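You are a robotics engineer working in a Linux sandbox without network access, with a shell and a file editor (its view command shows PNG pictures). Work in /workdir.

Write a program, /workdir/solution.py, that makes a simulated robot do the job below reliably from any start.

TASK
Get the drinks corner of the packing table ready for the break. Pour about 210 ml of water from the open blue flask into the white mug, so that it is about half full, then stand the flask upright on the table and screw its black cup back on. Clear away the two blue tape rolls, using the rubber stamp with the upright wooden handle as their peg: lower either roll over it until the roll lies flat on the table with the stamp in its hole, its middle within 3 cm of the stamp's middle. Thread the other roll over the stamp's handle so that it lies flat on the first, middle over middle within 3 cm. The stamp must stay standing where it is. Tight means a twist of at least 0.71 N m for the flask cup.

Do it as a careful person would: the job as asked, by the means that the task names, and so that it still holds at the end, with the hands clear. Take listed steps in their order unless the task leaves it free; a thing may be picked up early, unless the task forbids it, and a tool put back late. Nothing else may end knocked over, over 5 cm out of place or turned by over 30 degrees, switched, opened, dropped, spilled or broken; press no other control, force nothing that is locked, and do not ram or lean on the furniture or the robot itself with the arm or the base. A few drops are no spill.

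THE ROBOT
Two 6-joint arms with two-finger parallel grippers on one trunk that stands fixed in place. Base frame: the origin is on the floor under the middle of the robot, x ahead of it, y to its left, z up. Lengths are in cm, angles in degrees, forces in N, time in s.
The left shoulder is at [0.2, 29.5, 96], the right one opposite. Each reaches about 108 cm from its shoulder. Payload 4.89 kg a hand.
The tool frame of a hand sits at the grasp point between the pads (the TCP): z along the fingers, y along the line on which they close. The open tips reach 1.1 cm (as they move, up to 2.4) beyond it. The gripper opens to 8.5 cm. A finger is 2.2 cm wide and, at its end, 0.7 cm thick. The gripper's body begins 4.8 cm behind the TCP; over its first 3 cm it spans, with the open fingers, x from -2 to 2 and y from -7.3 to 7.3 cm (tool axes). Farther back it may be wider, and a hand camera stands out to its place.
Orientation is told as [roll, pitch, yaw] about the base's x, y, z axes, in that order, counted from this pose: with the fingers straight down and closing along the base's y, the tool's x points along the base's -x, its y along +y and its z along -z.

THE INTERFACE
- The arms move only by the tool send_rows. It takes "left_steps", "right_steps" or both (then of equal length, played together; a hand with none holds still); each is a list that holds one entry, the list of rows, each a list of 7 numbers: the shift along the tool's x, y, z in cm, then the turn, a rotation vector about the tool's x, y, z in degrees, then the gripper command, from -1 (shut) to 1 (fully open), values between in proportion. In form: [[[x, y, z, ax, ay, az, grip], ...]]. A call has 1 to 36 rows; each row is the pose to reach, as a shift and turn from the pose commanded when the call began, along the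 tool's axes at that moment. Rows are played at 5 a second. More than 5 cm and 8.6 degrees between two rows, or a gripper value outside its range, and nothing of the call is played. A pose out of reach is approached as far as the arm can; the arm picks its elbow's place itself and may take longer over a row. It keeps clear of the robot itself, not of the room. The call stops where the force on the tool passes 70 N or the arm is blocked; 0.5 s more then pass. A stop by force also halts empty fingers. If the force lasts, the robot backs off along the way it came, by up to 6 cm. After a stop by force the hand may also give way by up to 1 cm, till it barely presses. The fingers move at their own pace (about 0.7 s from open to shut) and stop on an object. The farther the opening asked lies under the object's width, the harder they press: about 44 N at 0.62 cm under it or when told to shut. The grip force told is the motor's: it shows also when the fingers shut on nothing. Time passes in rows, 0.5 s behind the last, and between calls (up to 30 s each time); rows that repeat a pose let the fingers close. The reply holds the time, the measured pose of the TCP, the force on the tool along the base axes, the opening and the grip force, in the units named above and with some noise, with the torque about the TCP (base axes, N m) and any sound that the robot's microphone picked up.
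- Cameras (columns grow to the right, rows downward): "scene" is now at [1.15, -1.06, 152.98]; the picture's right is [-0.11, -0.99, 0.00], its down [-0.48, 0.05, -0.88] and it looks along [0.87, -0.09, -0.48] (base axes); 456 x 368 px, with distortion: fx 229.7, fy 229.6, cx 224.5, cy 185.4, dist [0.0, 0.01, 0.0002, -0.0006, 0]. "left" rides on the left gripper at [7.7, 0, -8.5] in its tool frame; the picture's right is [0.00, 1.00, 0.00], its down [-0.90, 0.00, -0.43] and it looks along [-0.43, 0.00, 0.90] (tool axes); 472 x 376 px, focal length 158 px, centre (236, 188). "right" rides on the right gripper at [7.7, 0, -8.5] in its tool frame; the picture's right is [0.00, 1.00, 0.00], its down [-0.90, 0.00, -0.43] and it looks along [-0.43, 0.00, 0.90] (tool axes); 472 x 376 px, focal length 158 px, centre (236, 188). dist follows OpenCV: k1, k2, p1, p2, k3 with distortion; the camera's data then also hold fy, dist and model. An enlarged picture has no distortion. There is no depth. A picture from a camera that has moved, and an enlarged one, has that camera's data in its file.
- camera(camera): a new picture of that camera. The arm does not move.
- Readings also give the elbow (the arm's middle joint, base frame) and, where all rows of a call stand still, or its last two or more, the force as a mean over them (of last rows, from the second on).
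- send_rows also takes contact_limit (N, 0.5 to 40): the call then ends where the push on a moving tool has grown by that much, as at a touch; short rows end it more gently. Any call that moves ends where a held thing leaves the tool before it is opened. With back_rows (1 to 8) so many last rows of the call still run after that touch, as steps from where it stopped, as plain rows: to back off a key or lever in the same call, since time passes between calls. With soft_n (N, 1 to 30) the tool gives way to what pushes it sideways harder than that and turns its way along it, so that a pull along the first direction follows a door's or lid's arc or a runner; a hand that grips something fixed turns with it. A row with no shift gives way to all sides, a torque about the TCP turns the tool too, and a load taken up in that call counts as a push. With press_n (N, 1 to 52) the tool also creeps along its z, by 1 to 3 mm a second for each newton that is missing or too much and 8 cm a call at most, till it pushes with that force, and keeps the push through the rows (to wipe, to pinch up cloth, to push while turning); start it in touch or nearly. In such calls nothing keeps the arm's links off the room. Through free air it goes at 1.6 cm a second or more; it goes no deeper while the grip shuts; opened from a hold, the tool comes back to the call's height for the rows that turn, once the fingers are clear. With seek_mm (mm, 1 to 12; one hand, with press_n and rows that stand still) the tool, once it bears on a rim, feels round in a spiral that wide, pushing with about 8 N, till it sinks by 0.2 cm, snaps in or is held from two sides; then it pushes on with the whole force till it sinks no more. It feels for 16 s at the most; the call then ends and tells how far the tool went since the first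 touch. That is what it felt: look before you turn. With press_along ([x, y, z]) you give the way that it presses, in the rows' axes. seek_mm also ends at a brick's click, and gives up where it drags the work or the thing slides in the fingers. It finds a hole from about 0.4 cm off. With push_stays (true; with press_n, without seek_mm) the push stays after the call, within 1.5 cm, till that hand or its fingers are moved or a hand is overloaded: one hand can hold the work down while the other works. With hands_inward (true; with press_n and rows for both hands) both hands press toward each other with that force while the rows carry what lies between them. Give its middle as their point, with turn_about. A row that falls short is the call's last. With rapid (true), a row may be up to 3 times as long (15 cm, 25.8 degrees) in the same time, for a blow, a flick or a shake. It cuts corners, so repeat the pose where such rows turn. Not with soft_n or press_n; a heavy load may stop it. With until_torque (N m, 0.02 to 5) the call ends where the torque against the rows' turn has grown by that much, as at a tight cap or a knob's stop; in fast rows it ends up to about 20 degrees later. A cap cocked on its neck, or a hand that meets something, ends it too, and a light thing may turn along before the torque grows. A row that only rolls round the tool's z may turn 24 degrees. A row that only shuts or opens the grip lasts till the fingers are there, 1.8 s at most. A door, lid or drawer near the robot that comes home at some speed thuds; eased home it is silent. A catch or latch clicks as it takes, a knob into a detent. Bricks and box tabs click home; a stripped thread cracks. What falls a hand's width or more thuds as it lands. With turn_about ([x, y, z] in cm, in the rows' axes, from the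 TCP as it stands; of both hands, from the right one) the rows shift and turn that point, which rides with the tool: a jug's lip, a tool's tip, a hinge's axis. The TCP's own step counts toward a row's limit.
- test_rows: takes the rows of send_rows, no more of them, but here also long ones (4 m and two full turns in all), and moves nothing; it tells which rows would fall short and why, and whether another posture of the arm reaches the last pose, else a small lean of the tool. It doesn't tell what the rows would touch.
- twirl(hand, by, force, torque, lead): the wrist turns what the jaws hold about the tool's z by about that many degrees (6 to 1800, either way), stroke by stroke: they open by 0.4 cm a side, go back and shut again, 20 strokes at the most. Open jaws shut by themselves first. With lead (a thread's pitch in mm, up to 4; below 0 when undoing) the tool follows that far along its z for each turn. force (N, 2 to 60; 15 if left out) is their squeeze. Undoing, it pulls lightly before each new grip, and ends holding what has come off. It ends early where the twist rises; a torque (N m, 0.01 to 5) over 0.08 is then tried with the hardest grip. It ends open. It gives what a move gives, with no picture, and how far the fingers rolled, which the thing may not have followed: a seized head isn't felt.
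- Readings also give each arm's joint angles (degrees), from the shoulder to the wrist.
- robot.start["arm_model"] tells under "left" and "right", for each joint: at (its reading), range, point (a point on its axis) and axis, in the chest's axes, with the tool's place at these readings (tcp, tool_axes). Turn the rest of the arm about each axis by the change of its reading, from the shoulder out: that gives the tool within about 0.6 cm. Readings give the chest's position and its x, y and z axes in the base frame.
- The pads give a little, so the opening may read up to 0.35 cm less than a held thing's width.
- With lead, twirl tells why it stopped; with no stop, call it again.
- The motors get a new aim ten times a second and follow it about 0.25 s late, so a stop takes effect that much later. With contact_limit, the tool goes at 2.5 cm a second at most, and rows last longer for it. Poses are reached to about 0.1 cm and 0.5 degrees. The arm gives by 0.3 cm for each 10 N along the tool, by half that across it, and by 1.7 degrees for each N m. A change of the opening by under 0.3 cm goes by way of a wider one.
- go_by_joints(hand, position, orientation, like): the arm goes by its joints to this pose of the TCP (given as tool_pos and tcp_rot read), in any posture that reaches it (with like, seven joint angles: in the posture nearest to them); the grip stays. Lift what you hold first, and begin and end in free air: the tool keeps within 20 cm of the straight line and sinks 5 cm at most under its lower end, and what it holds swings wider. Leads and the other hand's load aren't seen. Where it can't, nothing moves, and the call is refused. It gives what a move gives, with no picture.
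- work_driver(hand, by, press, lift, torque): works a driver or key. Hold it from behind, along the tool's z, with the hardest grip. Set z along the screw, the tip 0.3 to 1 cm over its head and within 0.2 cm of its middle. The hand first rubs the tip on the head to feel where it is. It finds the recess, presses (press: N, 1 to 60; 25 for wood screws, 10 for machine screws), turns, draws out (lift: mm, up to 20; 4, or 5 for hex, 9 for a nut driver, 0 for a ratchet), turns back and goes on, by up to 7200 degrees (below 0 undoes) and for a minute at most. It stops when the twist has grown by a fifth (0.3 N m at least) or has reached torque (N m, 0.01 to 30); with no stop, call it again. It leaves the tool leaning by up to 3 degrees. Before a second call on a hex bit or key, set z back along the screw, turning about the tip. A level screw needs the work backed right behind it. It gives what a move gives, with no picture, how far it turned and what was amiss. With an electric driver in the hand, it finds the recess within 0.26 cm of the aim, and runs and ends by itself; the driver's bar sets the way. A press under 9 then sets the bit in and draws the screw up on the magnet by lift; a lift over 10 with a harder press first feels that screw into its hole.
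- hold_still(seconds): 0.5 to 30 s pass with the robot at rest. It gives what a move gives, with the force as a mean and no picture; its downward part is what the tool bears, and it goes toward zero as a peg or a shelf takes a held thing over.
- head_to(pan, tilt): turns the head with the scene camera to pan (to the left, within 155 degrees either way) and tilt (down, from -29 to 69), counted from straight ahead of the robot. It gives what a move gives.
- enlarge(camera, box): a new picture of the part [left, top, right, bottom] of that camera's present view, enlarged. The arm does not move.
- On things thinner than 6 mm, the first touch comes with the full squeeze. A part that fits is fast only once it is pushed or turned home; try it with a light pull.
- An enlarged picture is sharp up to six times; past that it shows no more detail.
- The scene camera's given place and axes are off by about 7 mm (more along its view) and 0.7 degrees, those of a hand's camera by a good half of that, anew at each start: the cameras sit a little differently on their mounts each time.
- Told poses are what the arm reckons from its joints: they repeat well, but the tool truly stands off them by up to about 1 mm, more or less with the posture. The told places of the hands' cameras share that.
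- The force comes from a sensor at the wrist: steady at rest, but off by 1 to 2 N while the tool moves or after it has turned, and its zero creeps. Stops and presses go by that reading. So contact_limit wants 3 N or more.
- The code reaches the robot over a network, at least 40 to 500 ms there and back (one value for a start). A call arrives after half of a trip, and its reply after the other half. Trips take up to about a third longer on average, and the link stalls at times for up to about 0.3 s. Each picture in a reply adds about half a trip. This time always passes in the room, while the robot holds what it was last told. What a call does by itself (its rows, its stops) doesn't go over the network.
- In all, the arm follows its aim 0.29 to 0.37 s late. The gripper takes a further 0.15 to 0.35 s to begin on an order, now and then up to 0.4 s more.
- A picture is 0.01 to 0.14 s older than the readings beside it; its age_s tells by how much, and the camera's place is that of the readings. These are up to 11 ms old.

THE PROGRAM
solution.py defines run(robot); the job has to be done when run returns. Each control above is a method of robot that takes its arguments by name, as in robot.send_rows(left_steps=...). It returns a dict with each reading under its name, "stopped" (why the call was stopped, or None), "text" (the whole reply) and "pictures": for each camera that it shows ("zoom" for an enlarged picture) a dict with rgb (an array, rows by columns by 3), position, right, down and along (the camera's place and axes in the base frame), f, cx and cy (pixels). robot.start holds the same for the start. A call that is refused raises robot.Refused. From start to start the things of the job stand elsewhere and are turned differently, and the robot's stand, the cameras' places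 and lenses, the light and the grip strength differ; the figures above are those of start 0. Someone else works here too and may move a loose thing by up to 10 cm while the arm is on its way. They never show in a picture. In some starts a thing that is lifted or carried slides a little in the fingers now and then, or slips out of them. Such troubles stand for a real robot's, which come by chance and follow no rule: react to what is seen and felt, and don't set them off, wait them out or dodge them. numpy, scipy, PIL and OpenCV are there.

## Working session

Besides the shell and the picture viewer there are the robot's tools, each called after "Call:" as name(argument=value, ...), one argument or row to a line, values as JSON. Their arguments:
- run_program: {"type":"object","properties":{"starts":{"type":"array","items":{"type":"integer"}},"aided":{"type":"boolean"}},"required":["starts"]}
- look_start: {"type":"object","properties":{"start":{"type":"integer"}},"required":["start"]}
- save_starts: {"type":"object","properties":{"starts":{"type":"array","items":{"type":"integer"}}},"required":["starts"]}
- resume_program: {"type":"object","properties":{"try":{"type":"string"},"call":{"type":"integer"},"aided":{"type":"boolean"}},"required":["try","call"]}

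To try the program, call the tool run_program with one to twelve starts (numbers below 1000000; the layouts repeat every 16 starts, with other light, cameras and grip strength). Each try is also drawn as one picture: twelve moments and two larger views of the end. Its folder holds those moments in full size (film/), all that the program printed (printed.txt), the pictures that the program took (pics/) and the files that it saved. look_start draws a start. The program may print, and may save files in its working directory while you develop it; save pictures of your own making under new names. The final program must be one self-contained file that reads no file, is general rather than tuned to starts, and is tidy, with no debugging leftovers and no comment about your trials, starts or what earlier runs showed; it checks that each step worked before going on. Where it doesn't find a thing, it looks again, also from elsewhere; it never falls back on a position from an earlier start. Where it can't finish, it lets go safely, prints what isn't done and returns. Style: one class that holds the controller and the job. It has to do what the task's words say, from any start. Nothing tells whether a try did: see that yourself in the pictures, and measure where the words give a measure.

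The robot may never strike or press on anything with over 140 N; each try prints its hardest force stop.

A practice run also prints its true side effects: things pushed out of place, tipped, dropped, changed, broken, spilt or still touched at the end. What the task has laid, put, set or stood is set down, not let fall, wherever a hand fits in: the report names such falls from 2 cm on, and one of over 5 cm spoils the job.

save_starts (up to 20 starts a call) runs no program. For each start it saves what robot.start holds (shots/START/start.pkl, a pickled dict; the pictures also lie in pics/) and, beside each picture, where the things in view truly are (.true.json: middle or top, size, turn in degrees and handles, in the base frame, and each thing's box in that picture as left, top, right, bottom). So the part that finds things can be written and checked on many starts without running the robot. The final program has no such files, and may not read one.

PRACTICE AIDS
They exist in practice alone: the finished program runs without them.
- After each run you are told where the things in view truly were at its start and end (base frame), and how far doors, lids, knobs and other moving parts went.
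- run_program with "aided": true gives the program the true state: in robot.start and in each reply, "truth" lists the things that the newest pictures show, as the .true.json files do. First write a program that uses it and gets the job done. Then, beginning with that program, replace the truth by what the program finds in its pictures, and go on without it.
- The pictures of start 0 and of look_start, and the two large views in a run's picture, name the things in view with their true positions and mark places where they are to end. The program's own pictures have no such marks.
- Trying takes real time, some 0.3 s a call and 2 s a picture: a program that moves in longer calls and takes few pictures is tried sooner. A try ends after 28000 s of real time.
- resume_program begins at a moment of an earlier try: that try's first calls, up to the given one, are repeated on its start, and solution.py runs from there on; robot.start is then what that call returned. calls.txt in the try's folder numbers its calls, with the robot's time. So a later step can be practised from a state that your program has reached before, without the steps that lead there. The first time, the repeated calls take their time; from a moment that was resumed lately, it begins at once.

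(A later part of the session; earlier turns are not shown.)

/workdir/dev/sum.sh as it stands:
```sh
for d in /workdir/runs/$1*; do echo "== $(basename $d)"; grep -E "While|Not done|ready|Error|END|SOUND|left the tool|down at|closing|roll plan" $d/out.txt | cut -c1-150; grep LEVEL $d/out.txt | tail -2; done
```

Call:
run_program(
  starts=[18,20,23],
  aided=true,
)

```text
start 18: the program ran to its end; ended at 418 s after 357 calls; force stops 0; side effects: none; picture: runs/019_start18/film.png
truly, at the start (base frame, cm): vacuum flask middle [79.2, -18.8, 102.6], turned -73.0 degrees; enamel mug middle [85.1, -34.3, 94.0], turned 37.0 degrees; packing table top top [92.8, 38.0, 90.0], turned -90.0 degrees; masking tape middle [89.3, 6.3, 91.2], turned 91.0 degrees; masking tape middle [95.5, -13.2, 91.2], turned -75.0 degrees
truly, at the end (base frame, cm): vacuum flask middle [69.1, -23.5, 102.6], turned -77.0 degrees; enamel mug middle [85.1, -34.3, 94.0], turned 37.0 degrees; packing table top top [92.8, 38.0, 90.0], turned -90.0 degrees; masking tape middle [68.0, 24.6, 91.2], turned 80.0 degrees; masking tape middle [68.3, 23.9, 93.7], turned -36.0 degrees
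truly, parts that move: sandal strap turns from 0 (shut) to 125 (open) degrees: -0 at the start, -0 to -0 on the way, -0 at the end; sandal strap turns from 0 (shut) to 125 (open) degrees: -0 at the start, -0 to -0 on the way, -0 at the end; desk fan vanes turns from 0 (shut) to 180 (open) degrees: 0 at the start, 0 to 0 on the way, 0 at the end; desk fan speed dial turns from 0 (shut) to 120 (open) degrees: 0 at the start, 0 to 0 on the way, 0 at the end; sandal strap turns from 0 (shut) to 125 (open) degrees: -0 at the start, -0 to -0 on the way, -0 at the end; spray bottle trigger turns from 0 (shut) to 20 (open) degrees: -0 at the start, -0 to -0 on the way, -0 at the end

start 20: the program ran to its end; ended at 405 s after 354 calls; force stops 0; side effects: none; picture: runs/019_start20/film.png
truly, at the start (base frame, cm): vacuum flask middle [68.5, -10.0, 102.6], turned -116.0 degrees; enamel mug middle [65.3, -25.4, 94.0], turned -105.0 degrees; packing table top top [92.8, 43.0, 90.0], turned -90.0 degrees; masking tape middle [87.9, 12.2, 91.2], turned 120.0 degrees; masking tape middle [93.2, -5.5, 91.2], turned 169.0 degrees
truly, at the end (base frame, cm): vacuum flask middle [65.8, -40.3, 102.6], turned -87.0 degrees; enamel mug middle [65.3, -25.4, 94.0], turned -105.0 degrees; packing table top top [92.8, 43.0, 90.0], turned -90.0 degrees; masking tape middle [75.2, 19.0, 91.2], turned 133.0 degrees; masking tape middle [75.2, 18.9, 93.7], turned 176.0 degrees; flask cup middle [65.8, -40.3, 113.2], turned 149.0 degrees
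truly, parts that move: sandal strap turns from 0 (shut) to 125 (open) degrees: -0 at the start, -0 to -0 on the way, -0 at the end; sandal strap turns from 0 (shut) to 125 (open) degrees: -0 at the start, -0 to -0 on the way, -0 at the end; desk fan vanes turns from 0 (shut) to 180 (open) degrees: 0 at the start, 0 to 0 on the way, 0 at the end; desk fan speed dial turns from 0 (shut) to 120 (open) degrees: 0 at the start, 0 to 0 on the way, 0 at the end; sandal strap turns from 0 (shut) to 125 (open) degrees: -0 at the start, -0 to -0 on the way, -0 at the end; spray bottle trigger turns from 0 (shut) to 20 (open) degrees: -0 at the start, -0 to -0 on the way, -0 at the end

start 23: the program ran to its end; ended at 481 s after 355 calls; force stops 0; side effects: none; picture: runs/019_start23/film.png
truly, at the start (base frame, cm): vacuum flask middle [62.3, -10.4, 102.6], turned 156.0 degrees; enamel mug middle [69.9, -36.5, 94.0], turned 172.0 degrees; packing table top top [87.8, 38.0, 90.0], turned -90.0 degrees; masking tape middle [83.0, 8.7, 91.2], turned -170.0 degrees; masking tape middle [77.8, -14.8, 91.2], turned 70.0 degrees; flask cup middle [63.0, 5.0, 93.3], turned 180.0 degrees
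truly, at the end (base frame, cm): vacuum flask middle [60.6, -24.0, 102.6], turned 135.0 degrees; enamel mug middle [69.9, -36.5, 94.0], turned 172.0 degrees; packing table top top [87.8, 38.0, 90.0], turned -90.0 degrees; masking tape middle [88.8, 18.7, 91.2], turned -147.0 degrees; masking tape middle [88.7, 18.8, 93.7], turned 109.0 degrees; flask cup middle [60.6, -24.0, 113.2], turned 169.0 degrees
truly, parts that move: sandal strap turns from 0 (shut) to 125 (open) degrees: -0 at the start, -0 to -0 on the way, -0 at the end; sandal strap turns from 0 (shut) to 125 (open) degrees: -0 at the start, -0 to -0 on the way, -0 at the end; spray bottle trigger turns from 0 (shut) to 20 (open) degrees: -0 at the start, -0 to -0 on the way, -0 at the end; sandal strap turns from 0 (shut) to 125 (open) degrees: -0 at the start, -0 to -0 on the way, -0 at the end; desk fan vanes turns from 0 (shut) to 180 (open) degrees: 0 at the start, 0 to 0 on the way, 0 at the end; desk fan speed dial turns from 0 (shut) to 120 (open) degrees: 0 at the start, 0 to 0 on the way, 0 at the end
```

```bash
cd /workdir; sh dev/sum.sh 019
```

```text
== 019_start18
[207 188s]  closing right 3.416175667451623
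[237 232s]  cup down at 0.44205571236153673 [0.0, 0.1, 0.4]
[286 324s]  roll plan roll 1 right 3.449197291260088
[310 362s]  roll down at 0.12498128812066511 [-0.4, 0.1, 0.7]
[327 374s]  roll plan roll 2 left 4.7453862411746295
[350 409s]  roll down at 0.0811255843884453 [0.1, -0.2, 1.0]
The drinks corner is ready.
[357 418s] END cpu 21
[169 153s]  LEVEL 88.65 192 166 [0.05, 4.1] 169
[174 159s]  LEVEL 88.95 202 172 [0.054, 4.34] 174
== 019_start20
[205 172s]  closing right 3.6606387080529457
[235 215s]  cup down at 5.446831300182822 [0.2, 0.0, 0.7]
[284 322s]  roll plan roll 1 left 3.5512662124771497
[308 355s]  roll down at -0.1340786173387869 [0.5, -0.5, -0.2]
[324 364s]  roll plan roll 2 left 5.373425857776936
[347 396s]  roll down at -0.15118913204977957 [0.1, -0.3, 0.1]
The drinks corner is ready.
[354 405s] END cpu 19
[170 147s]  LEVEL 88.72 200 132 [0.05, 4.26] 170
[175 152s]  LEVEL 88.89 210 162 [0.048, 4.46] 175
== 019_start23
[215 229s]  closing right 3.267033554632751
[245 278s]  cup down at 5.358561921596291 [0.0, -0.2, 0.9]
[289 382s]  roll plan roll 1 left 2.0971239532739445
[313 422s]  roll down at 0.22083666679380087 [0.3, -0.4, 0.7]
[325 432s]  roll plan roll 2 left 2.104506346219972
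[348 470s]  roll down at -0.03987722153755158 [-0.3, 0.4, 0.6]
The drinks corner is ready.
[355 481s] END cpu 21
[178 190s]  LEVEL 88.5 198 85 [0.061, 4.22] 178
[183 196s]  LEVEL 88.71 211 93 [0.095, 4.5] 183
```

```bash
cd /workdir && sed -n '/cup down/,$p' runs/019_start18/out.txt | grep -v "   confirm.* scene" | grep -v "travel" | cut -c1-230; stat -c '%w %y' runs/019*/out.txt
```

```text
[237 232s]  cup down at 0.44205571236153673 [0.0, 0.1, 0.4]
[239 235s]  > tighten right left
[242 241s]   gripped [69.09, -23.48, 114.68] [-0.1, -0.1, 70.4] [-1.7, -0.5, 1.6] [0.04, -0.26, -0.09] [69.07, -23.46, 101.41] [0.4, -62.0, -46.8] [1.0, 0.1, 0.3] [0.01, 0.09, 0.03] 7.36 -65.8 None None
[243 251s]   stroke [69.08, -23.51, 114.55] [-0.1, -0.1, -37.0] [2.5, -0.1, -3.1] [0.03, 0.5, 0.23] [69.06, -23.47, 101.41] [0.4, -62.0, -46.9] [0.9, 0.1, 0.4] [-0.02, 0.1, -0.03] 7.36 41.7 None None
[246 258s]   gripped [69.11, -23.43, 114.6] [0.1, -0.1, 70.8] [-1.5, 0.1, 0.4] [0.0, 0.01, 0.03] [69.07, -23.48, 101.41] [0.4, -62.0, -46.8] [0.8, -0.2, 0.0] [-0.06, 0.03, 0.02] 7.32 -66.2 None None
[247 266s]   stroke [69.13, -23.5, 114.46] [0.1, -0.2, -37.1] [2.4, -3.3, -3.6] [-0.23, 0.5, 0.24] [69.05, -23.43, 101.41] [0.3, -62.0, -46.8] [0.2, 1.7, -0.2] [-0.09, 0.05, -0.03] 7.32 41.8 None None
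[250 274s]   gripped [69.12, -23.53, 114.68] [0.5, 0.0, 70.7] [-1.6, 0.4, 2.4] [0.03, 0.21, 0.02] [69.07, -23.48, 101.42] [0.3, -61.9, -46.7] [1.4, -0.5, 0.1] [-0.02, 0.1, 0.03] 7.2 -66.2 None None
[251 282s]   stroke [69.21, -23.5, 114.57] [0.1, 0.2, -37.2] [0.0, 0.6, -2.3] [0.27, 0.19, 0.25] [69.11, -23.47, 101.42] [-0.1, -62.0, -46.5] [2.7, -0.9, 0.4] [-0.13, 0.15, -0.06] 7.2 41.7 None None
[254 290s]   gripped [69.07, -23.51, 114.67] [0.3, 0.1, 70.6] [-0.2, 0.5, 2.4] [-0.05, 0.24, 0.01] [69.05, -23.47, 101.41] [0.4, -62.1, -46.8] [0.0, -0.7, -0.2] [-0.08, -0.05, 0.03] 7.28 -66.1 None None
   [255] send_rows STOP stopped in row 7 (right hand): the torque grew by the amount asked; the commanded pose is now the measured one
[255 292s]   stroke [69.08, -23.52, 114.65] [0.3, 0.1, 54.5] [0.7, 1.0, 0.2] [-0.03, 0.0, -0.4] [69.06, -23.48, 101.41] [0.4, -62.1, -46.8] [0.3, -0.8, 0.2] [0.06, 0.02, 0.48] 7.28 -50.0 None None
[256 293s]   step [69.08, -23.53, 114.65] [0.3, 0.1, 53.9] [-0.6, 0.2, 0.2] [-0.01, -0.05, -0.1] [69.05, -23.5, 101.41] [0.3, -62.1, -47.2] [1.6, -0.4, 0.2] [-0.02, 0.06, 0.21] 7.28 -49.4 None None
[257 294s]   step [69.07, -23.53, 114.65] [0.3, 0.1, 53.5] [0.0, 0.2, -0.1] [0.0, 0.06, 0.16] [69.05, -23.5, 101.41] [0.3, -62.1, -47.6] [0.2, -0.6, 0.3] [0.07, 0.01, -0.06] 7.28 -48.9 None None
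[258 296s]   step [69.07, -23.53, 114.65] [0.3, 0.1, 52.7] [-0.6, -0.3, -0.4] [0.09, -0.12, 0.55] [69.04, -23.49, 101.41] [0.3, -62.0, -48.2] [0.0, 0.2, 0.3] [0.0, 0.24, -0.52] 7.28 -48.2 None None
[259 297s]   step [69.06, -23.52, 114.65] [0.3, 0.1, 51.7] [-0.1, -0.4, -0.1] [0.04, -0.01, 0.66] [69.04, -23.49, 101.41] [0.3, -62.0, -48.4] [-0.3, -0.3, 0.2] [0.08, 0.22, -0.6] 7.28 -47.2 None None
[260 298s]   step [69.06, -23.52, 114.65] [0.3, 0.1, 50.7] [0.1, 0.2, 0.5] [-0.05, 0.13, 0.58] [69.04, -23.49, 101.41] [0.3, -62.0, -48.5] [0.5, -0.4, 0.4] [0.16, -0.02, -0.5] 7.28 -46.2 None None
[261 300s]   step [69.06, -23.52, 114.65] [0.3, 0.1, 49.3] [0.0, -0.2, -0.3] [0.01, -0.07, 0.77] [69.03, -23.49, 101.41] [0.3, -62.0, -48.5] [-0.7, 0.2, 0.3] [0.08, 0.28, -0.67] 7.28 -44.8 None None
[262 301s]   step [69.05, -23.52, 114.65] [0.3, 0.1, 48.4] [0.2, -0.3, -0.7] [0.02, 0.03, 0.77] [69.03, -23.49, 101.41] [0.3, -62.0, -48.7] [-0.9, 0.0, 0.2] [0.12, 0.01, -0.57] 7.28 -43.9 None None
[263 302s]   step [69.05, -23.52, 114.64] [0.3, 0.1, 47.2] [0.5, -0.7, -0.4] [0.09, 0.1, 0.79] [69.03, -23.49, 101.41] [0.3, -62.0, -48.7] [-0.3, 0.1, 0.2] [0.09, -0.05, -0.74] 7.28 -42.7 None None
[264 304s]   step [69.05, -23.52, 114.64] [0.3, 0.1, 46.1] [-0.3, -0.2, 0.2] [-0.01, 0.1, 0.89] [69.02, -23.49, 101.41] [0.3, -62.0, -48.9] [0.4, 0.2, 0.2] [0.13, 0.04, -0.8] 7.28 -41.6 None None
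[265 305s]   step [69.05, -23.52, 114.64] [0.3, 0.1, 45.1] [0.6, -0.8, -0.4] [0.1, 0.12, 0.9] [69.02, -23.49, 101.41] [0.3, -62.0, -48.9] [-0.5, 0.1, 0.2] [0.04, -0.08, -0.77] 7.28 -40.6 None None
[266 306s]   step [69.04, -23.52, 114.64] [0.3, 0.1, 43.8] [0.2, -0.8, -0.9] [0.07, 0.07, 0.96] [69.02, -23.49, 101.41] [0.3, -62.0, -49.0] [-0.6, 0.1, 0.0] [0.11, 0.06, -0.87] 7.28 -39.3 None None
[274 322s]  confirm cup scene [ 68.39 -23.45 110.23] lean 3.3 yaw 133 sup 0.87 
[274 322s] > lay_roll
[274 322s]  > find stamp roll 1 roll 2
[275 324s]   > review
[278 324s]    confirm mug NOT SEEN
[282 324s]    confirm mug NOT SEEN
[283 324s]    confirm mug NOT SEEN
[286 324s]  roll plan roll 1 right 3.449197291260088
[286 324s]  > take right roll 1  4.2
[289 334s]   confirm roll 1 right [89.43  6.08 89.96] lean 0.0 yaw 0 sup 1.00 err [ 0.13 -0.22  0.01]
[292 337s]   confirm roll 1 right [89.45  6.07 89.97] lean 0.0 yaw 0 sup 0.91 err [ 0.15 -0.23  0.02]
[295 340s]   confirm roll 1 right [89.47  6.08 89.97] lean 0.0 yaw 0 sup 0.63 err [ 0.17 -0.22  0.02]
[300 345s]   in hand roll 1 right [89.49  5.98 95.01] lean 0.4 yaw 14 sup 0.94 err [ 0.09 -0.21  0.06] TRUE slid [-0.   0.1  0.1] tilt 0 vs 0 open 2.09 rel [-0.5 -0.2 -0. ]
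[303 349s]  confirm stamp right [68.02 24.1  89.93] lean 0.0 yaw 0 sup 0.81 err [ 0.12 -0.2  -0.02]
[305 349s]  in hand roll 1 right [ 67.91  24.26 101.92] lean 0.3 yaw 1 sup 0.91 err [ 0.01 -0.13  0.07] TRUE slid [0. 0. 0.] tilt 0 vs 0 open 2.09 rel [-0.1 -0.2  0. ]
[308 352s]  in hand roll 1 right [68.05 24.38 99.49] lean 0.4 yaw 1 sup 0.91 err [ 0.05 -0.22  0.04] TRUE slid [0.  0.1 0.1] tilt 1 vs 0 open 2.09 rel [-0.2 -0.3  0. ]
   [310] send_rows STOP stopped in row 6 (right hand): the force on the tool changed by as much as was asked; the commanded pose now l
[310 362s]  roll down at 0.12498128812066511 [-0.4, 0.1, 0.7]
[314 366s]  confirm roll 1 right [67.99 24.36 90.08] lean 0.5 yaw 1 sup 0.85 err [-0.   -0.24  0.13]
[316 366s]  confirm stamp right [68.31 24.   89.93] lean 0.0 yaw -0 sup 0.71 err [ 0.11 -0.2  -0.02]
[317 372s] > lay_roll
[317 372s]  > find stamp roll 1 roll 2
[318 374s]   > review
[321 374s]    confirm mug NOT SEEN
[325 374s]    confirm mug NOT SEEN
[327 374s]  roll plan roll 2 left 4.7453862411746295
[327 374s]  > take left roll 2  4.2
[330 383s]   confirm roll 2 left [ 95.52 -13.48  89.97] lean 0.0 yaw 0 sup 0.99 err [ 0.02 -0.28  0.02]
[333 386s]   confirm roll 2 left [ 95.55 -13.47  89.99] lean 0.0 yaw 0 sup 0.89 err [ 0.05 -0.27  0.04]
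[336 388s]   confirm roll 2 left [ 95.51 -13.46  89.96] lean 0.0 yaw 0 sup 0.41 err [ 0.01 -0.26  0.01]
[341 394s]   in hand roll 2 left [ 95.37 -13.68  95.1 ] lean 0.3 yaw -40 sup 0.66 err [-0.02 -0.19  0.05] TRUE slid [-0.1  0.1  0.1] tilt 0 vs 0 open 2.11 rel [ 0.6  0.3 -0. ]
[344 399s]  confirm stamp left [68.31 24.08 89.93] lean 0.0 yaw -0 sup 0.63 err [ 0.11 -0.12 -0.02]
[346 399s]  in hand roll 2 left [ 68.04  23.67 101.99] lean 1.4 yaw 1 sup 0.89 err [ 0.07 -0.13 -0.16] TRUE slid [-0.1 -0.   0.2] tilt 1 vs 0 open 2.11 rel [ 0.1  1.5 -0. ]
[349 402s]  in hand roll 2 left [68.36 23.86 99.55] lean 0.8 yaw 1 sup 0.82 err [ 0.04 -0.14 -0.1 ] TRUE slid [-0.1 -0.   0.2] tilt 1 vs 1 open 2.11 rel [0.3 0.6 0. ]
   [350] send_rows STOP stopped in row 32 (left hand): the force on the tool changed by as much as was asked; the commanded pose now l
[350 409s]  roll down at 0.0811255843884453 [0.1, -0.2, 1.0]
[354 413s]  confirm roll 2 left [68.35 23.72 92.5 ] lean 0.5 yaw 0 sup 0.70 err [ 0.05 -0.19  0.05]
[356 413s]  confirm stamp left [68.15 24.01 89.93] lean 0.0 yaw 7 sup 0.51 err [-0.05 -0.19 -0.02]
The drinks corner is ready.
[357 418s] END cpu 21
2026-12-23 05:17:18.288518078 +0000 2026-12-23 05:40:13.048456339 +0000
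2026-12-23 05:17:19.664518016 +0000 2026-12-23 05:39:56.192945738 +0000
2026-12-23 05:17:18.724518058 +0000 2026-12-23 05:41:37.346053367 +0000
```

View /workdir/runs/019_start18/film.png

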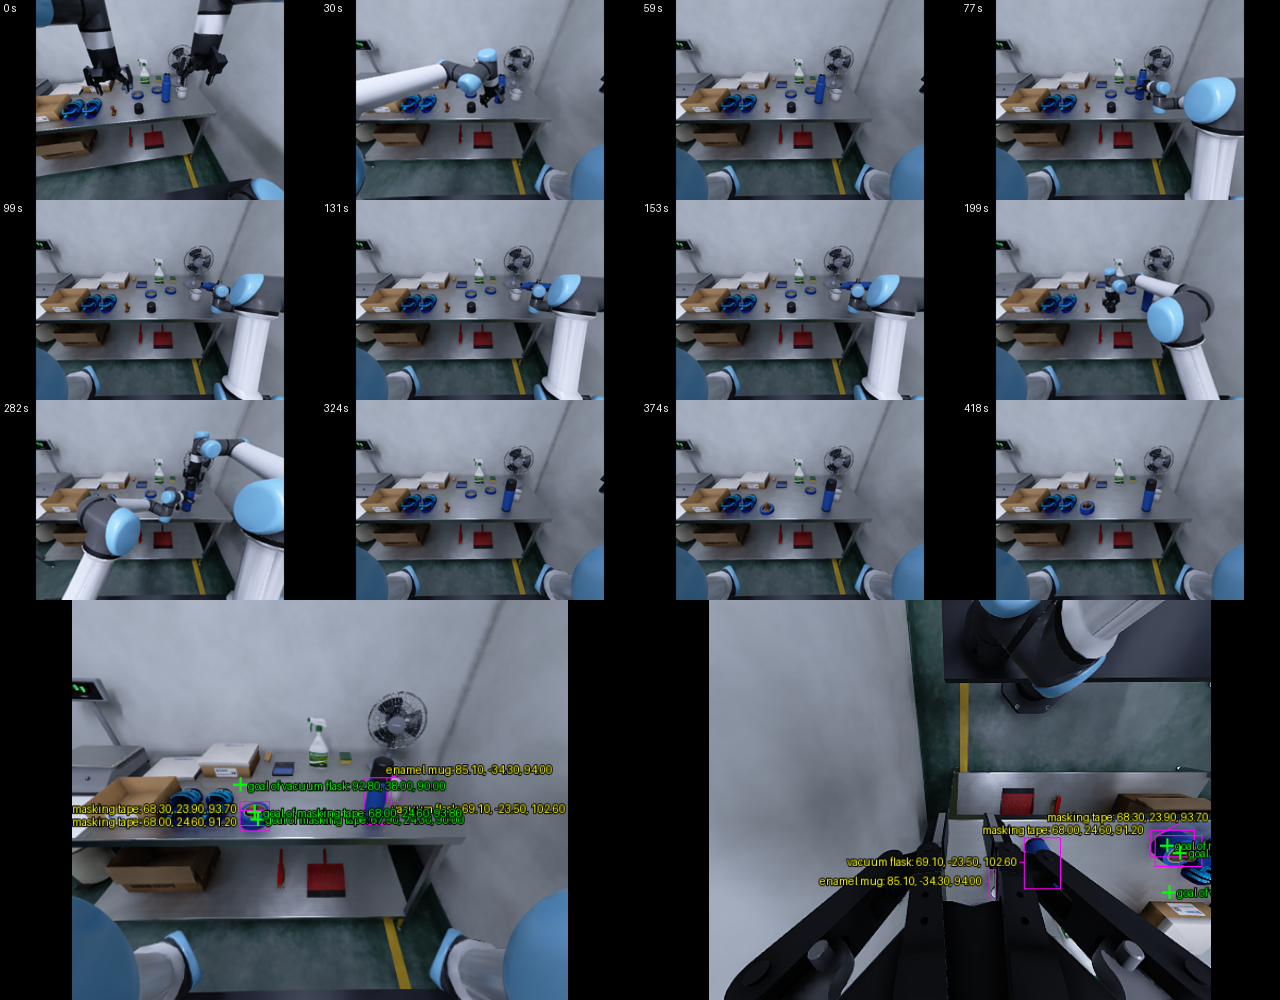

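```bash
cd /workdir && ls && ls dev runs && cat dev/build.sh && cat dev/p1.py dev/p2.py dev/p3.py
```

```text
dev
pics
runs
shots
solution.py
start0
tab.py
dev:
__pycache__
build.sh
core.py
dbg.py
lib0.py
measure.py
mktruth.py
mont.py
off.py
p1.py
p2.py
p3.py
p4.py
p5.py
p6.py
p7.py
show.py
sum.sh
t1.py
t2.py
t3.py
t4.py
t5.py
tags.py
truth.json

runs:
002_start1
003_start0
004_start0
005_start0
006_start0
007_start0
008_start0
009_start16
009_start17
009_start18
009_start19
010_start20
010_start21
010_start22
010_start23
010_start24
010_start25
010_start26
010_start27
010_start28
010_start29
010_start30
010_start31
011_start0
011_start17
011_start18
012_start18
013_start18
013_start19
014_start18
015_start18
016_start18
017_start18
018_start18
019_start18
019_start20
019_start23
cd /workdir/dev; cat p[0-9].py > core.py; python3 -c "import core"
"""Pours water from the flask into the mug, closes the flask and stacks two tape rolls over the stamp.

Lengths are in cm and angles in degrees. A pose is a 4 x 4 matrix; that of a thing sits at the middle of its foot.
"""
import heapq
from itertools import product
from types import SimpleNamespace

import cv2
import numpy as np
from numpy.linalg import inv, norm
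from scipy import ndimage
from scipy.spatial.transform import Rotation

HANDS = ("left", "right")
ROLLS = ("roll 1", "roll 2")
THINGS = ("flask", "cup", "mug", "stamp") + ROLLS
UP = np.array([0.0, 0.0, 1.0])

# The robot.
UPPER_ARM, FOREARM, WRIST_INSET, WRIST_LINK, TOOL_LENGTH = 42.5, 39.2, 13.4, 10.0, 24.2
HAND_CAMERA = np.array([7.7, 0.0, -8.5])
OPEN = 8.5

# The workplace: the part of the table that is searched, and the room left to what else stands there.
TABLE_HEIGHT = 90.0
AREA_X, AREA_Y = (48.0, 108.0), (-60.0, 60.0)
FREE_DEPTH = 41.0
CLUTTER_HEIGHT = 9.0
SIDE_LIMIT = 74.0

# The things: radius and height of the room each takes, and the mug's inside.
SIZE = {"flask": (3.8, 26.5), "cup": (3.7, 6.6), "mug": (7.4, 8.0), "stamp": (3.0, 7.9), "roll": (5.6, 2.5)}
GRIP_WIDTH = {"flask": 7.4, "cup": 7.25, "roll": 1.9}
FLASK_HEIGHT, LIP_RADIUS = 25.3, 2.6
CUP_SEAT, CUP_LEAD = 19.9, 0.35
MUG_BORE, MUG_FLOOR = 4.0, 0.3

# How far a fit may shift and turn a thing from its guess, along and about the thing's own axes.
STANDING = (5.0, 5.0, 0.02, 0.01, 0.01, 20.0)
UNCALIBRATED = (5.0, 5.0, 1.0, 0.5, 0.5, 20.0)
LOOSE = (1.0, 1.0, 1.0, 8.0, 8.0, 0.01)
UNTILTED = (1.0, 1.0, 1.0, 0.01, 0.01, 0.01)

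# The job.
WATER_ML = 210.0
TIGHT_NM = 0.71
FLASK_GRIP, SIDE_TILT = 11.5, 62.0
CUP_GRIP = 4.8
ROLL_TILT, ROLL_OPENING, ROLL_HOVER = 45.0, 4.2, 12.0
LEAST_ROOM = 0.2
ATTEMPTS = 8


def frame(shift=(0, 0, 0), turn=(0, 0, 0)):
    """The pose with this position and rotation vector."""
    pose = np.eye(4)
    pose[:3, :3] = cv2.Rodrigues(np.radians(np.asarray(turn, float)))[0]
    pose[:3, 3] = shift
    return pose


def turn_of(pose):
    return Rotation.from_matrix(pose[:3, :3]).as_rotvec(degrees=True)


def lean_of(pose):
    return np.degrees(np.arccos(np.clip(pose[2, 2], -1, 1)))


def carried(pose, points):
    return np.asarray(points) @ pose[:3, :3].T + pose[:3, 3]


def apart(one, other):
    return norm(one[:3, 3] - other[:3, 3])


def bearing(vector):
    return np.degrees(np.arctan2(vector[1], vector[0]))


def heading(azimuth, elevation=0.0):
    a, e = np.radians([azimuth, elevation])
    return np.array([np.cos(a) * np.cos(e), np.sin(a) * np.cos(e), np.sin(e)])


def hand_pose(position, azimuth, tilt=0.0, roll=0.0):
    """A tool pose whose fingers are tilted from straight down toward the azimuth."""
    return frame(position, UP * azimuth) @ frame(turn=(0, 180 - tilt, 0)) @ frame(turn=UP * roll)


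def lathe(*profile, count=72):
    """Points on the rings of a profile of (height, radius) pairs."""
    angle = np.linspace(0, 2 * np.pi, count, endpoint=False)
    return np.vstack([np.c_[r * np.cos(angle), r * np.sin(angle), np.full(count, z)] for z, r in profile])


# How each thing looks: its colour and its convex parts, as a solid, a hole or a thin line of that colour.
SOLID, HOLE, LINE = 1, -1, 0
STAMP_BLOCK = np.vstack([lathe((0.42, 0.2), (1.8, 0.2), count=12) + (x, y, 0)
                         for x, y in product((-2.55, 2.55), (-1.16, 1.16))])
LOOKS = {
    "flask": ("blue", [(lathe((1.3, 3.67), (19.2, 3.67)), SOLID), (lathe((19.0, 2.64), (25.2, 2.64)), SOLID)]),
    "cup": ("black", [(lathe((0.0, 3.7), (1.7, 3.6), (6.0, 3.37), (6.3, 3.17), (6.6, 2.75)), SOLID)]),
    "mug": ("navy", [(lathe((7.8, 4.35)), LINE)]),
    "stamp": ("wood", [(STAMP_BLOCK, SOLID), (lathe((3.8, 0.76), (6.6, 1.55), (7.7, 1.14)), SOLID)]),
    "roll": ("blue", [(lathe((0.0, 5.55), (2.5, 5.55)), SOLID), (lathe((2.5, 4.15)), HOLE)]),
}


def kind_of(name):
    return name.split()[0]


class DrinksCorner:
    """The controller and the job. A step that cannot be done raises RuntimeError."""

    def __init__(self, robot):
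        self.robot = robot
        self.state = robot.start
        chest = np.array(self.state["chest position"])
        self.base = {hand: chest + self.state["arm_model"][hand]["point"][0] for hand in HANDS}
        self.opening = {hand: OPEN for hand in HANDS}
        self.mount = {camera: np.eye(4) for camera in HANDS + ("scene",)}
        self.table = TABLE_HEIGHT
        self.front = AREA_X[0]
        self.right_end = 0.0
        self.clutter = None
        self.things = {}
        self.held = {}
        self.way_out = {}
        self.settled = set()
        self.water = 0.0
        self.poured = False
        self.closed = False

    # ---------------------------------------------------------------- the arms and the room they need

    def tool(self, hand):
        pose = frame(self.state[hand + "_tool_pos"])
        turn = Rotation.from_euler("xyz", self.state[hand + "_tcp_rot"], degrees=True)
        pose[:3, :3] = turn.as_matrix() @ np.diag([-1.0, 1.0, -1.0])
        return pose

    def home(self, hand):
        """A resting pose out of the head's view of the table."""
        return hand_pose(self.base[hand] + (29, 8 * np.sign(self.base[hand][1]), 34), 0)

    def arm_balls(self, hand, poses):
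        """Which tool poses the arm reaches with room to spare, and balls (x, y, z, radius) covering it in each."""
        base, inward = self.base[hand], -np.sign(self.base[hand][1])
        tool_x, tool_z = poses[:, :3, 0], poses[:, :3, 2]
        wrist = poses[:, :3, 3] - TOOL_LENGTH * tool_z - base
        radius = np.maximum(norm(wrist[:, :2], axis=1), WRIST_INSET)
        azimuth = np.arctan2(wrist[:, 1], wrist[:, 0]) - inward * np.arcsin(WRIST_INSET / radius)
        ahead = np.c_[np.cos(azimuth), np.sin(azimuth), np.zeros(len(poses))]
        side = np.cross(UP, ahead)
        link = np.cross(tool_z, side)
        wrist_bend = norm(link, axis=1)
        link /= wrist_bend[:, None] + 1e-9
        knee = wrist - WRIST_LINK * link
        end = knee - inward * WRIST_INSET * side
        span = norm(end, axis=1)
        rise = np.arctan2(end[:, 2], (end * ahead).sum(1))
        rise += np.arccos(np.clip((UPPER_ARM ** 2 + span ** 2 - FOREARM ** 2) / (2 * UPPER_ARM * span), -1, 1))
        elbow = UPPER_ARM * (np.cos(rise)[:, None] * ahead + np.sin(rise)[:, None] * UP)
        reached = ((span < UPPER_ARM + FOREARM - 1.2) & ((end * ahead).sum(1) > 8) & (span > 20)
                   & (wrist_bend > 0.4) & ((tool_x * link).sum(1) < np.cos(np.radians(10)))
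                   & ((link * ahead).sum(1) > -0.2))
        joints = [(wrist - 5 * link, 4.4), (knee - 1.5 * link, 5.4), (elbow + inward * 7 * side, 6.5),
                  (elbow + inward * 14 * side, 7.5)]
        joints += [(knee + share * (end - knee), 4.8) for share in (0.35, 0.7, 1.05)]
        joints += [(end + share * (elbow - end), 4.6 + 1.8 * share) for share in np.linspace(0.14, 1, 7)]
        return reached, np.stack([np.c_[base + at, np.full(len(poses), r)] for at, r in joints], axis=1)

    @staticmethod
    def hand_balls(opening, load):
        """Balls covering the gripper, its camera and its load, in the tool frame."""
        half = opening / 2
        tip = np.sqrt(5.75 ** 2 - (half - 0.57) ** 2) - 3.3
        balls = [(0, 0, z, 4.4) for z in (-10, -13.5, -17, -21)]
        balls += [(0, 0, -25.5, 5.4), (8.3, 0, -9.8, 2.2), (5.5, 0, -10, 1.5)]
        for side in (-1, 1):
            balls += [(0, side * (half + 0.2), tip - 1.0, 1.1), (0, side * (half + 0.5), tip - 2.8, 1.3),
                      (0, side * (half + 1.6), tip - 4.8, 1.8), (0, side * (half / 2 + 3.6), -5.4, 1.8),
                      (0, side * 5.2, -7.8, 1.9)]
        if load:
            cover = {"flask": [(0, 0, z, 4.0) for z in (3, 6.5, 10, 13.5, 17)] + [(0, 0, 23, 3.1)],
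                     "cup": [(0, 0, 3.3, 4.3)],
                     "roll": [(*at, 1.6) for at in lathe((1.25, 4.3), count=10)]}[kind_of(load.name)]
            balls += [(*carried(load.pose, ball[:3]), ball[3]) for ball in cover]
        return np.array(balls)

    def body(self, hand, poses, opening=None, load=None):
        """Which poses can be taken, and the balls of arm, hand and load in each; grip and load default to now."""
        poses = np.asarray(poses)
        reached, arm = self.arm_balls(hand, poses)
        over_table = arm[..., 0] + arm[..., 3] > self.front - 2
        reached &= ~(over_table & (arm[..., 2] - arm[..., 3] < self.table + 1.5)).any(1)
        local = self.hand_balls(opening or self.state[hand + "_opening"], load or self.held.get(hand))
        balls = np.tile(local, (len(poses), 1, 1))
        balls[..., :3] = np.einsum("nij,mj->nmi", poses[:, :3, :3], local[:, :3]) + poses[:, None, :3, 3]
        return reached, np.concatenate([arm, balls], axis=1)

    def other_arm(self, hand):
        other = HANDS[hand == "left"]
        return self.body(other, [self.tool(other)])[1][0]

    @staticmethod
    def gap_to_block(balls, beside, top):
        above = balls[..., 2] - top
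        outside = np.hypot(np.maximum(beside, 0), np.maximum(above, 0))
        return outside + np.minimum(np.maximum(beside, above), 0) - balls[..., 3]

    def gap_to_thing(self, balls, name, pose):
        radius, height = SIZE[kind_of(name)]
        middle = carried(pose, UP * height / 2)
        return self.gap_to_block(balls, norm(balls[..., :2] - middle[:2], axis=-1) - radius, middle[2] + height / 2)

    def gap_to_things(self, balls, ignore=()):
        skipped = set(ignore) | {load.name for load in self.held.values()}
        gaps = [self.gap_to_thing(balls, name, pose) for name, pose in self.things.items() if name not in skipped]
        return np.min(gaps + [np.full(balls.shape[:-1], 99.0)], axis=0)

    def gap_to_room(self, balls):
        """The gap to the side wall, the tall things along the back of the table and the clutter on it."""
        back = max([self.front + FREE_DEPTH] + [pose[0, 3] + 8 for pose in self.things.values()])
        behind = np.maximum(back - balls[..., 0], self.table + 14 - balls[..., 2])
        gap = np.minimum(behind, SIDE_LIMIT + balls[..., 1]) - balls[..., 3]
        if self.clutter is None:
            return gap
        cells = [balls[..., 0] - AREA_X[0], balls[..., 1] - AREA_Y[0]]
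        beside = ndimage.map_coordinates(self.clutter, cells, order=1, mode="nearest")
        return np.minimum(gap, self.gap_to_block(balls, beside, self.table + CLUTTER_HEIGHT))

    @staticmethod
    def gap_to_balls(balls, others):
        at, to = balls[..., :3], others[:, :3]
        squares = (at ** 2).sum(-1)[..., None] + (to ** 2).sum(-1) - 2 * at @ to.T
        return (np.sqrt(np.abs(squares)) - others[:, 3]).min(-1) - balls[..., 3]

    def clearance(self, hand, poses, ignore=(), others=None, **grip):
        """The least gap round the arm in each pose; far below zero for a pose out of reach."""
        reached, balls = self.body(hand, poses, **grip)
        gap = np.minimum(self.gap_to_things(balls, ignore), self.gap_to_room(balls))
        if others is not None:
            gap = np.minimum(gap, self.gap_to_balls(balls, others) - 1)
        return np.where(reached, gap.min(1), -99.0)

    @staticmethod
    def sight_lines(eye, points):
        """Balls of no size strung from each point toward the eye."""
        share = np.linspace(0, 1, 40)[:, None] ** 2
        along = points[..., None, :] + share * (eye - points)[..., None, :]
        return np.concatenate([along, np.zeros_like(along[..., :1])], axis=-1)

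    # ---------------------------------------------------------------- moving

    @staticmethod
    def line(start, goal, step=4.0, swing=7.5):
        """Rows from start to goal that set off and arrive gently."""
        shift, turn = goal[:3, 3] - start[:3, 3], turn_of(inv(start) @ goal)
        length = max(norm(shift) / step, norm(turn) / swing)
        pace = np.r_[0.25, 0.6, np.ones(int(np.ceil(length - 1.7))), 0.6, 0.25] if length > 0.7 else np.ones(2)
        return [frame(shift * share) @ start @ frame(turn=turn * share) for share in np.cumsum(pace) / pace.sum()]

    def play(self, hand, poses, **options):
        """Takes the tool through the poses; returns why it stopped early, or None."""
        grip = 2 * self.opening[hand] / OPEN - 1
        for first in range(0, len(poses), 36):
            steps = inv(self.tool(hand)) @ np.array(poses[first:first + 36])
            rows = [np.r_[step[:3, 3], turn_of(step), grip].tolist() for step in steps]
            self.state = self.robot.send_rows(**{hand + "_steps": [rows]}, **options)
            if self.state["stopped"]:
                return self.state["stopped"]
        return None

    def move(self, hand, goal, step=2.0, **options):
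        return self.play(hand, self.line(self.tool(hand), goal, step, 5.0), **options)

    def set_grip(self, hand, opening):
        """Opens or shuts the fingers and returns the width that they come to."""
        self.opening[hand] = opening
        self.play(hand, [self.tool(hand)] * 3)
        return self.state[hand + "_opening"]

    def route(self, hand, goal):
        """Rows to the goal that keep clear of everything, by way of raised and drawn-back poses; or None."""
        start, others = self.tool(hand), self.other_arm(hand)
        nodes = [start, goal] + ([] if hand in self.held else [self.home(hand)])
        halfway = frame((goal[:3, 3] - start[:3, 3]) / 2) @ start @ frame(turn=turn_of(inv(start) @ goal) / 2)
        for pose in (start, halfway, goal):
            outward = bearing(pose[:3, 3] - self.base[hand])
            for rise, back in product((0, 7, 14, 24, 34), (0, 10, 24)):
                if pose[2, 3] + rise < self.table + 62:
                    nodes.append(frame(UP * rise - back * heading(outward)) @ pose)
            if hand not in self.held:
                lookout = self.base[hand] + 52 * heading(outward) + 34 * UP
                nodes += [hand_pose(lookout, outward, 15, roll) for roll in (-90, 0, 90)]
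        ends = self.clearance(hand, [start, goal], others=others)

        def free(one, other):
            poses = np.array(self.line(nodes[one], nodes[other], 2.0, 5.0))
            from_ends = norm(poses[:, None, :3, 3] - np.array([start[:3, 3], goal[:3, 3]]), axis=2)
            eased = np.where(ends > -50, ends - 0.4 + 0.15 * from_ends, np.where(from_ends < 4, ends, 3.0))
            return (self.clearance(hand, poses, others=others) >= np.minimum(eased.min(1), 3.0)).all()

        def effort(one, other):
            return apart(nodes[one], nodes[other]) + 12 * norm(nodes[one][:3, :3] - nodes[other][:3, :3])

        queue, seen = [(0.0, 0.0, [0])], set()
        while queue:
            _, cost, chain = heapq.heappop(queue)
            if chain[-1] in seen or (len(chain) > 1 and not free(*chain[-2:])):
                continue
            if chain[-1] == 1:
                step = 3.0 if hand in self.held else 4.2
                return [pose for a, b in zip(chain, chain[1:]) for pose in self.line(nodes[a], nodes[b], step)]
            seen.add(chain[-1])
            for node in set(range(len(nodes))) - seen:
                so_far = cost + effort(chain[-1], node) + 5
                heapq.heappush(queue, (so_far + effort(node, 1), so_far, chain + [node]))
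        return None

    def travel(self, hand, goal):
        if np.allclose(self.tool(hand), goal, atol=0.15):
            return
        rows = self.route(hand, goal)
        if rows is None:
            raise RuntimeError(f"the {hand} arm finds no clear way")
        stopped = self.play(hand, rows)
        if stopped or apart(self.tool(hand), goal) > 2:
            raise RuntimeError(f"the {hand} arm did not get through ({stopped or 'it fell short'})")

    def park(self, *hands):
        for hand in hands:
            self.travel(hand, self.home(hand))

    # ---------------------------------------------------------------- pictures and outlines

    @staticmethod
    def as_view(camera, picture):
        """A picture with its camera's data and a map of how strongly each pixel shows each colour."""
        told = frame(picture["position"])
        told[:3, :3] = np.c_[picture["right"], picture["down"], picture["along"]]
        rgb = cv2.GaussianBlur(picture["rgb"].astype(np.float32), (0, 0), 0.9)
        blue = 2 * (rgb[..., 2] - rgb[..., 0]) / (rgb.sum(2) + 30)
        maps = {"blue": np.maximum(blue, 0), "wood": np.maximum(-blue, 0), "black": -0.6 * np.log(rgb.max(2) + 10),
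                "navy": -np.log(rgb[..., 0] + rgb[..., 1] + 20)}
        return SimpleNamespace(camera=camera, told=told, f=picture["f"], rgb=rgb, maps=maps, tiles=None,
                               size=np.array(rgb.shape[1::-1]), centre=np.array([picture["cx"], picture["cy"]]) - 0.5)

    def picture(self, camera):
        return self.as_view(camera, self.robot.camera(camera=camera)["pictures"][camera])

    def close_up(self, view, point, radius):
        """A new, enlarged picture of the ball round a point; None where that is out of view."""
        pixel, depth = self.project(view, point)
        if depth < 3 or not self.within(view, pixel):
            return None
        slant = norm(point - self.eye(view)[:3, 3]) / depth
        half = view.size * np.clip(radius * slant * view.f / depth / view.size[1], 1 / 12, 1 / 2)
        middle = np.clip(pixel, half, view.size - half)
        box = np.round(np.r_[middle - half, middle + half]).astype(int).tolist()
        return self.as_view(view.camera, self.robot.enlarge(camera=view.camera, box=box)["pictures"]["zoom"])

    def eye(self, view):
        return view.told @ self.mount[view.camera]

    def project(self, view, points):
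        local = carried(inv(self.eye(view)), points)
        return local[..., :2] / np.maximum(local[..., 2:], 0.5) * view.f + view.centre, local[..., 2]

    @staticmethod
    def within(view, pixels):
        return ((pixels > 2) & (pixels < view.size - 3)).all(-1)

    @staticmethod
    def sample(image, pixels):
        return ndimage.map_coordinates(image, [pixels[..., 1], pixels[..., 0]], order=1, mode="nearest")

    def outline(self, view, kind, pose):
        """Points of a thing (in its own frame) along its outline, their outward normals in the picture and sorts."""
        eye = carried(inv(pose), self.eye(view)[:3, 3])
        neck_covered = kind == "flask" and "cup" in self.settled
        hole_edge_on = kind == "roll" and eye[2] - SIZE["roll"][1] < 0.2 * norm(eye)
        parts = []
        for cloud, sort in LOOKS[kind][1][:1 if neck_covered or hole_edge_on else None]:
            pixels, depth = self.project(view, carried(pose, cloud))
            hull = cv2.convexHull(pixels.astype(np.float32), returnPoints=False)[:, 0]
            hull = np.r_[hull, hull[0]]
            parts.append((cloud[hull], pixels[hull].astype(np.float32), np.maximum(depth[hull], 0.5), sort))
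        spacing = sum(cv2.arcLength(part[1], False) for part in parts) / 140
        found = []
        for cloud, pixels, depth, sort in parts:
            sides = np.diff(pixels, axis=0)
            lengths = norm(sides, axis=1) + 1e-6
            run = np.r_[0, np.cumsum(lengths)]
            at = np.interp(np.arange(0, run[-1] - 1e-3, spacing + 1e-3), run, np.arange(len(run)))
            index, share = at.astype(int), (at % 1)[:, None]
            near, far = (1 - share) / depth[index, None], share / depth[index + 1, None]
            points = (near * cloud[index] + far * cloud[index + 1]) / (near + far)
            normals = sides[index, ::-1] * (1, -1) / lengths[index, None]
            covers = [part[1] for part in parts if part[1] is not pixels and part[3] == sort == SOLID]
            bare = [all(cv2.pointPolygonTest(cover, pixel.tolist(), True) < -2 for cover in covers)
                    for pixel in pixels[index] + share * sides[index]]
            found.append(np.c_[points, normals, np.full(len(points), sort)][np.array(bare, bool)])
        found = np.vstack(found)
        return found[:, :3], found[:, 3:5], found[:, 5]

    def contrast(self, view, kind, pixels, across, sorts):
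        """How well the picture shows the thing's edge at the pixels, probing one step across to either side."""
        image = view.maps[LOOKS[kind][0]]
        inner, outer = self.sample(image, pixels - across), self.sample(image, pixels + across)
        if np.all(sorts == LINE):
            return 1.5 * (self.sample(image, pixels) - np.maximum(inner, outer))
        return (inner - outer) * sorts

    def edges(self, view, kind, pose, reach):
        """The edges within reach of the outline: its points, and the planes through the camera they should lie in."""
        points, normals, sorts = self.outline(view, kind, pose)
        pixels, depth = self.project(view, carried(pose, points))
        shown = self.within(view, pixels) & (depth > 2)
        per_cm = normals * (view.f / np.maximum(depth, 2))[:, None]
        span = np.maximum(reach, 3 / norm(per_cm, axis=1))
        offsets = np.linspace(-1, 1, 61)
        trial = pixels[:, None] + offsets[:, None] * (per_cm * span[:, None])[:, None]
        across = 1.5 * normals + (0.3 if kind == "mug" else reach / 30) * per_cm
        strength = self.contrast(view, kind, trial, across[:, None], sorts[:, None])
        strength = ndimage.gaussian_filter1d(strength, 2.5 / reach if kind == "mug" else 1, axis=1)
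        best = strength.argmax(1)
        good = shown & (strength.max(1) > 0.13) & (abs(offsets[best]) < 1)
        hits = (trial[np.arange(len(best)), best] - view.centre) / view.f
        planes = np.c_[normals, -(normals * hits).sum(1)]
        planes /= norm(planes, axis=1, keepdims=True)
        return points[good], planes[good], max(shown.sum(), 0.5 * len(points), 1)

    @staticmethod
    def robust_step(slopes, misses, spread, scale, so_far=0.0):
        """The change that best removes the misses, heedless of outliers and within the spread allowed."""
        stiffness = (0.1 / np.asarray(spread)) ** 2
        change = np.zeros(slopes.shape[1])
        for width in (3 * scale, 2 * scale, scale, scale, scale):
            weighted = slopes.T / (1 + ((misses + slopes @ change) / width) ** 2) ** 2
            change = -np.linalg.solve(weighted @ slopes + np.diag(stiffness), weighted @ misses + stiffness * so_far)
        return change

    def fit(self, view, kind, guess, spread, reach=1.2):
        """Fits a thing's outline to a picture. The support is the share of the outline that the picture bears out."""
        change = np.zeros(6)
        pose = guess
        for span in (reach, 0.7 * reach, 0.5, 0.3, 0.2):
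            points, planes, expected = self.edges(view, kind, pose, span)
            local = inv(self.eye(view)) @ pose
            normals = planes @ local[:3, :3]
            slopes = np.c_[normals, np.radians(np.cross(points, normals)) * (1, 1, kind == "stamp")]
            misses = (planes * carried(local, points)).sum(1)
            step = self.robust_step(slopes, misses, spread, span / 2.5, change)
            change += step
            pose = pose @ frame(step[:3], step[3:])
        close = abs(misses + slopes @ step) < max(0.1, norm(local[:3, 3]) / view.f)
        return SimpleNamespace(pose=pose, support=close.sum() / expected, view=view,
                               points=points[close], planes=planes[close])

    def search(self, view, kind, guesses, spread):
        """Fits of a kind of thing to its likeliest places within 5 cm of the guesses, the best first."""
        step = 0.35 if kind == "mug" else 0.7
        shifts = np.array(list(product(np.arange(-4.9, 5, step), np.arange(-4.9, 5, step), [0])))
        peaks = []
        for guess in guesses:
            pixel, depth = self.project(view, carried(guess, UP * SIZE[kind][1] / 2))
            if depth < 4 or (abs(pixel - view.size / 2) > view.size / 2 + 5 * view.f / depth).any():
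                continue
            points, normals, sorts = (column[::3] for column in self.outline(view, kind, guess))
            pixels, _ = self.project(view, carried(guess, points) + shifts[:, None])
            strength = self.contrast(view, kind, pixels, normals * 0.55 * view.f / depth, sorts)
            score = (np.clip(strength, -0.2, 0.5) * self.within(view, pixels)).mean(1)
            peaks.append((score.max(), frame(shifts[score.argmax()]) @ guess))
        peaks = sorted(peaks, key=lambda peak: -peak[0])[:6]
        fits = [self.fit(view, kind, pose @ frame(turn=UP * yaw), spread, 0.9) for score, pose in peaks
                if score > 0.08 for yaw in ((0, 60, 120) if kind == "stamp" else (0,))]
        return sorted(fits, key=lambda found: -found.support)
```

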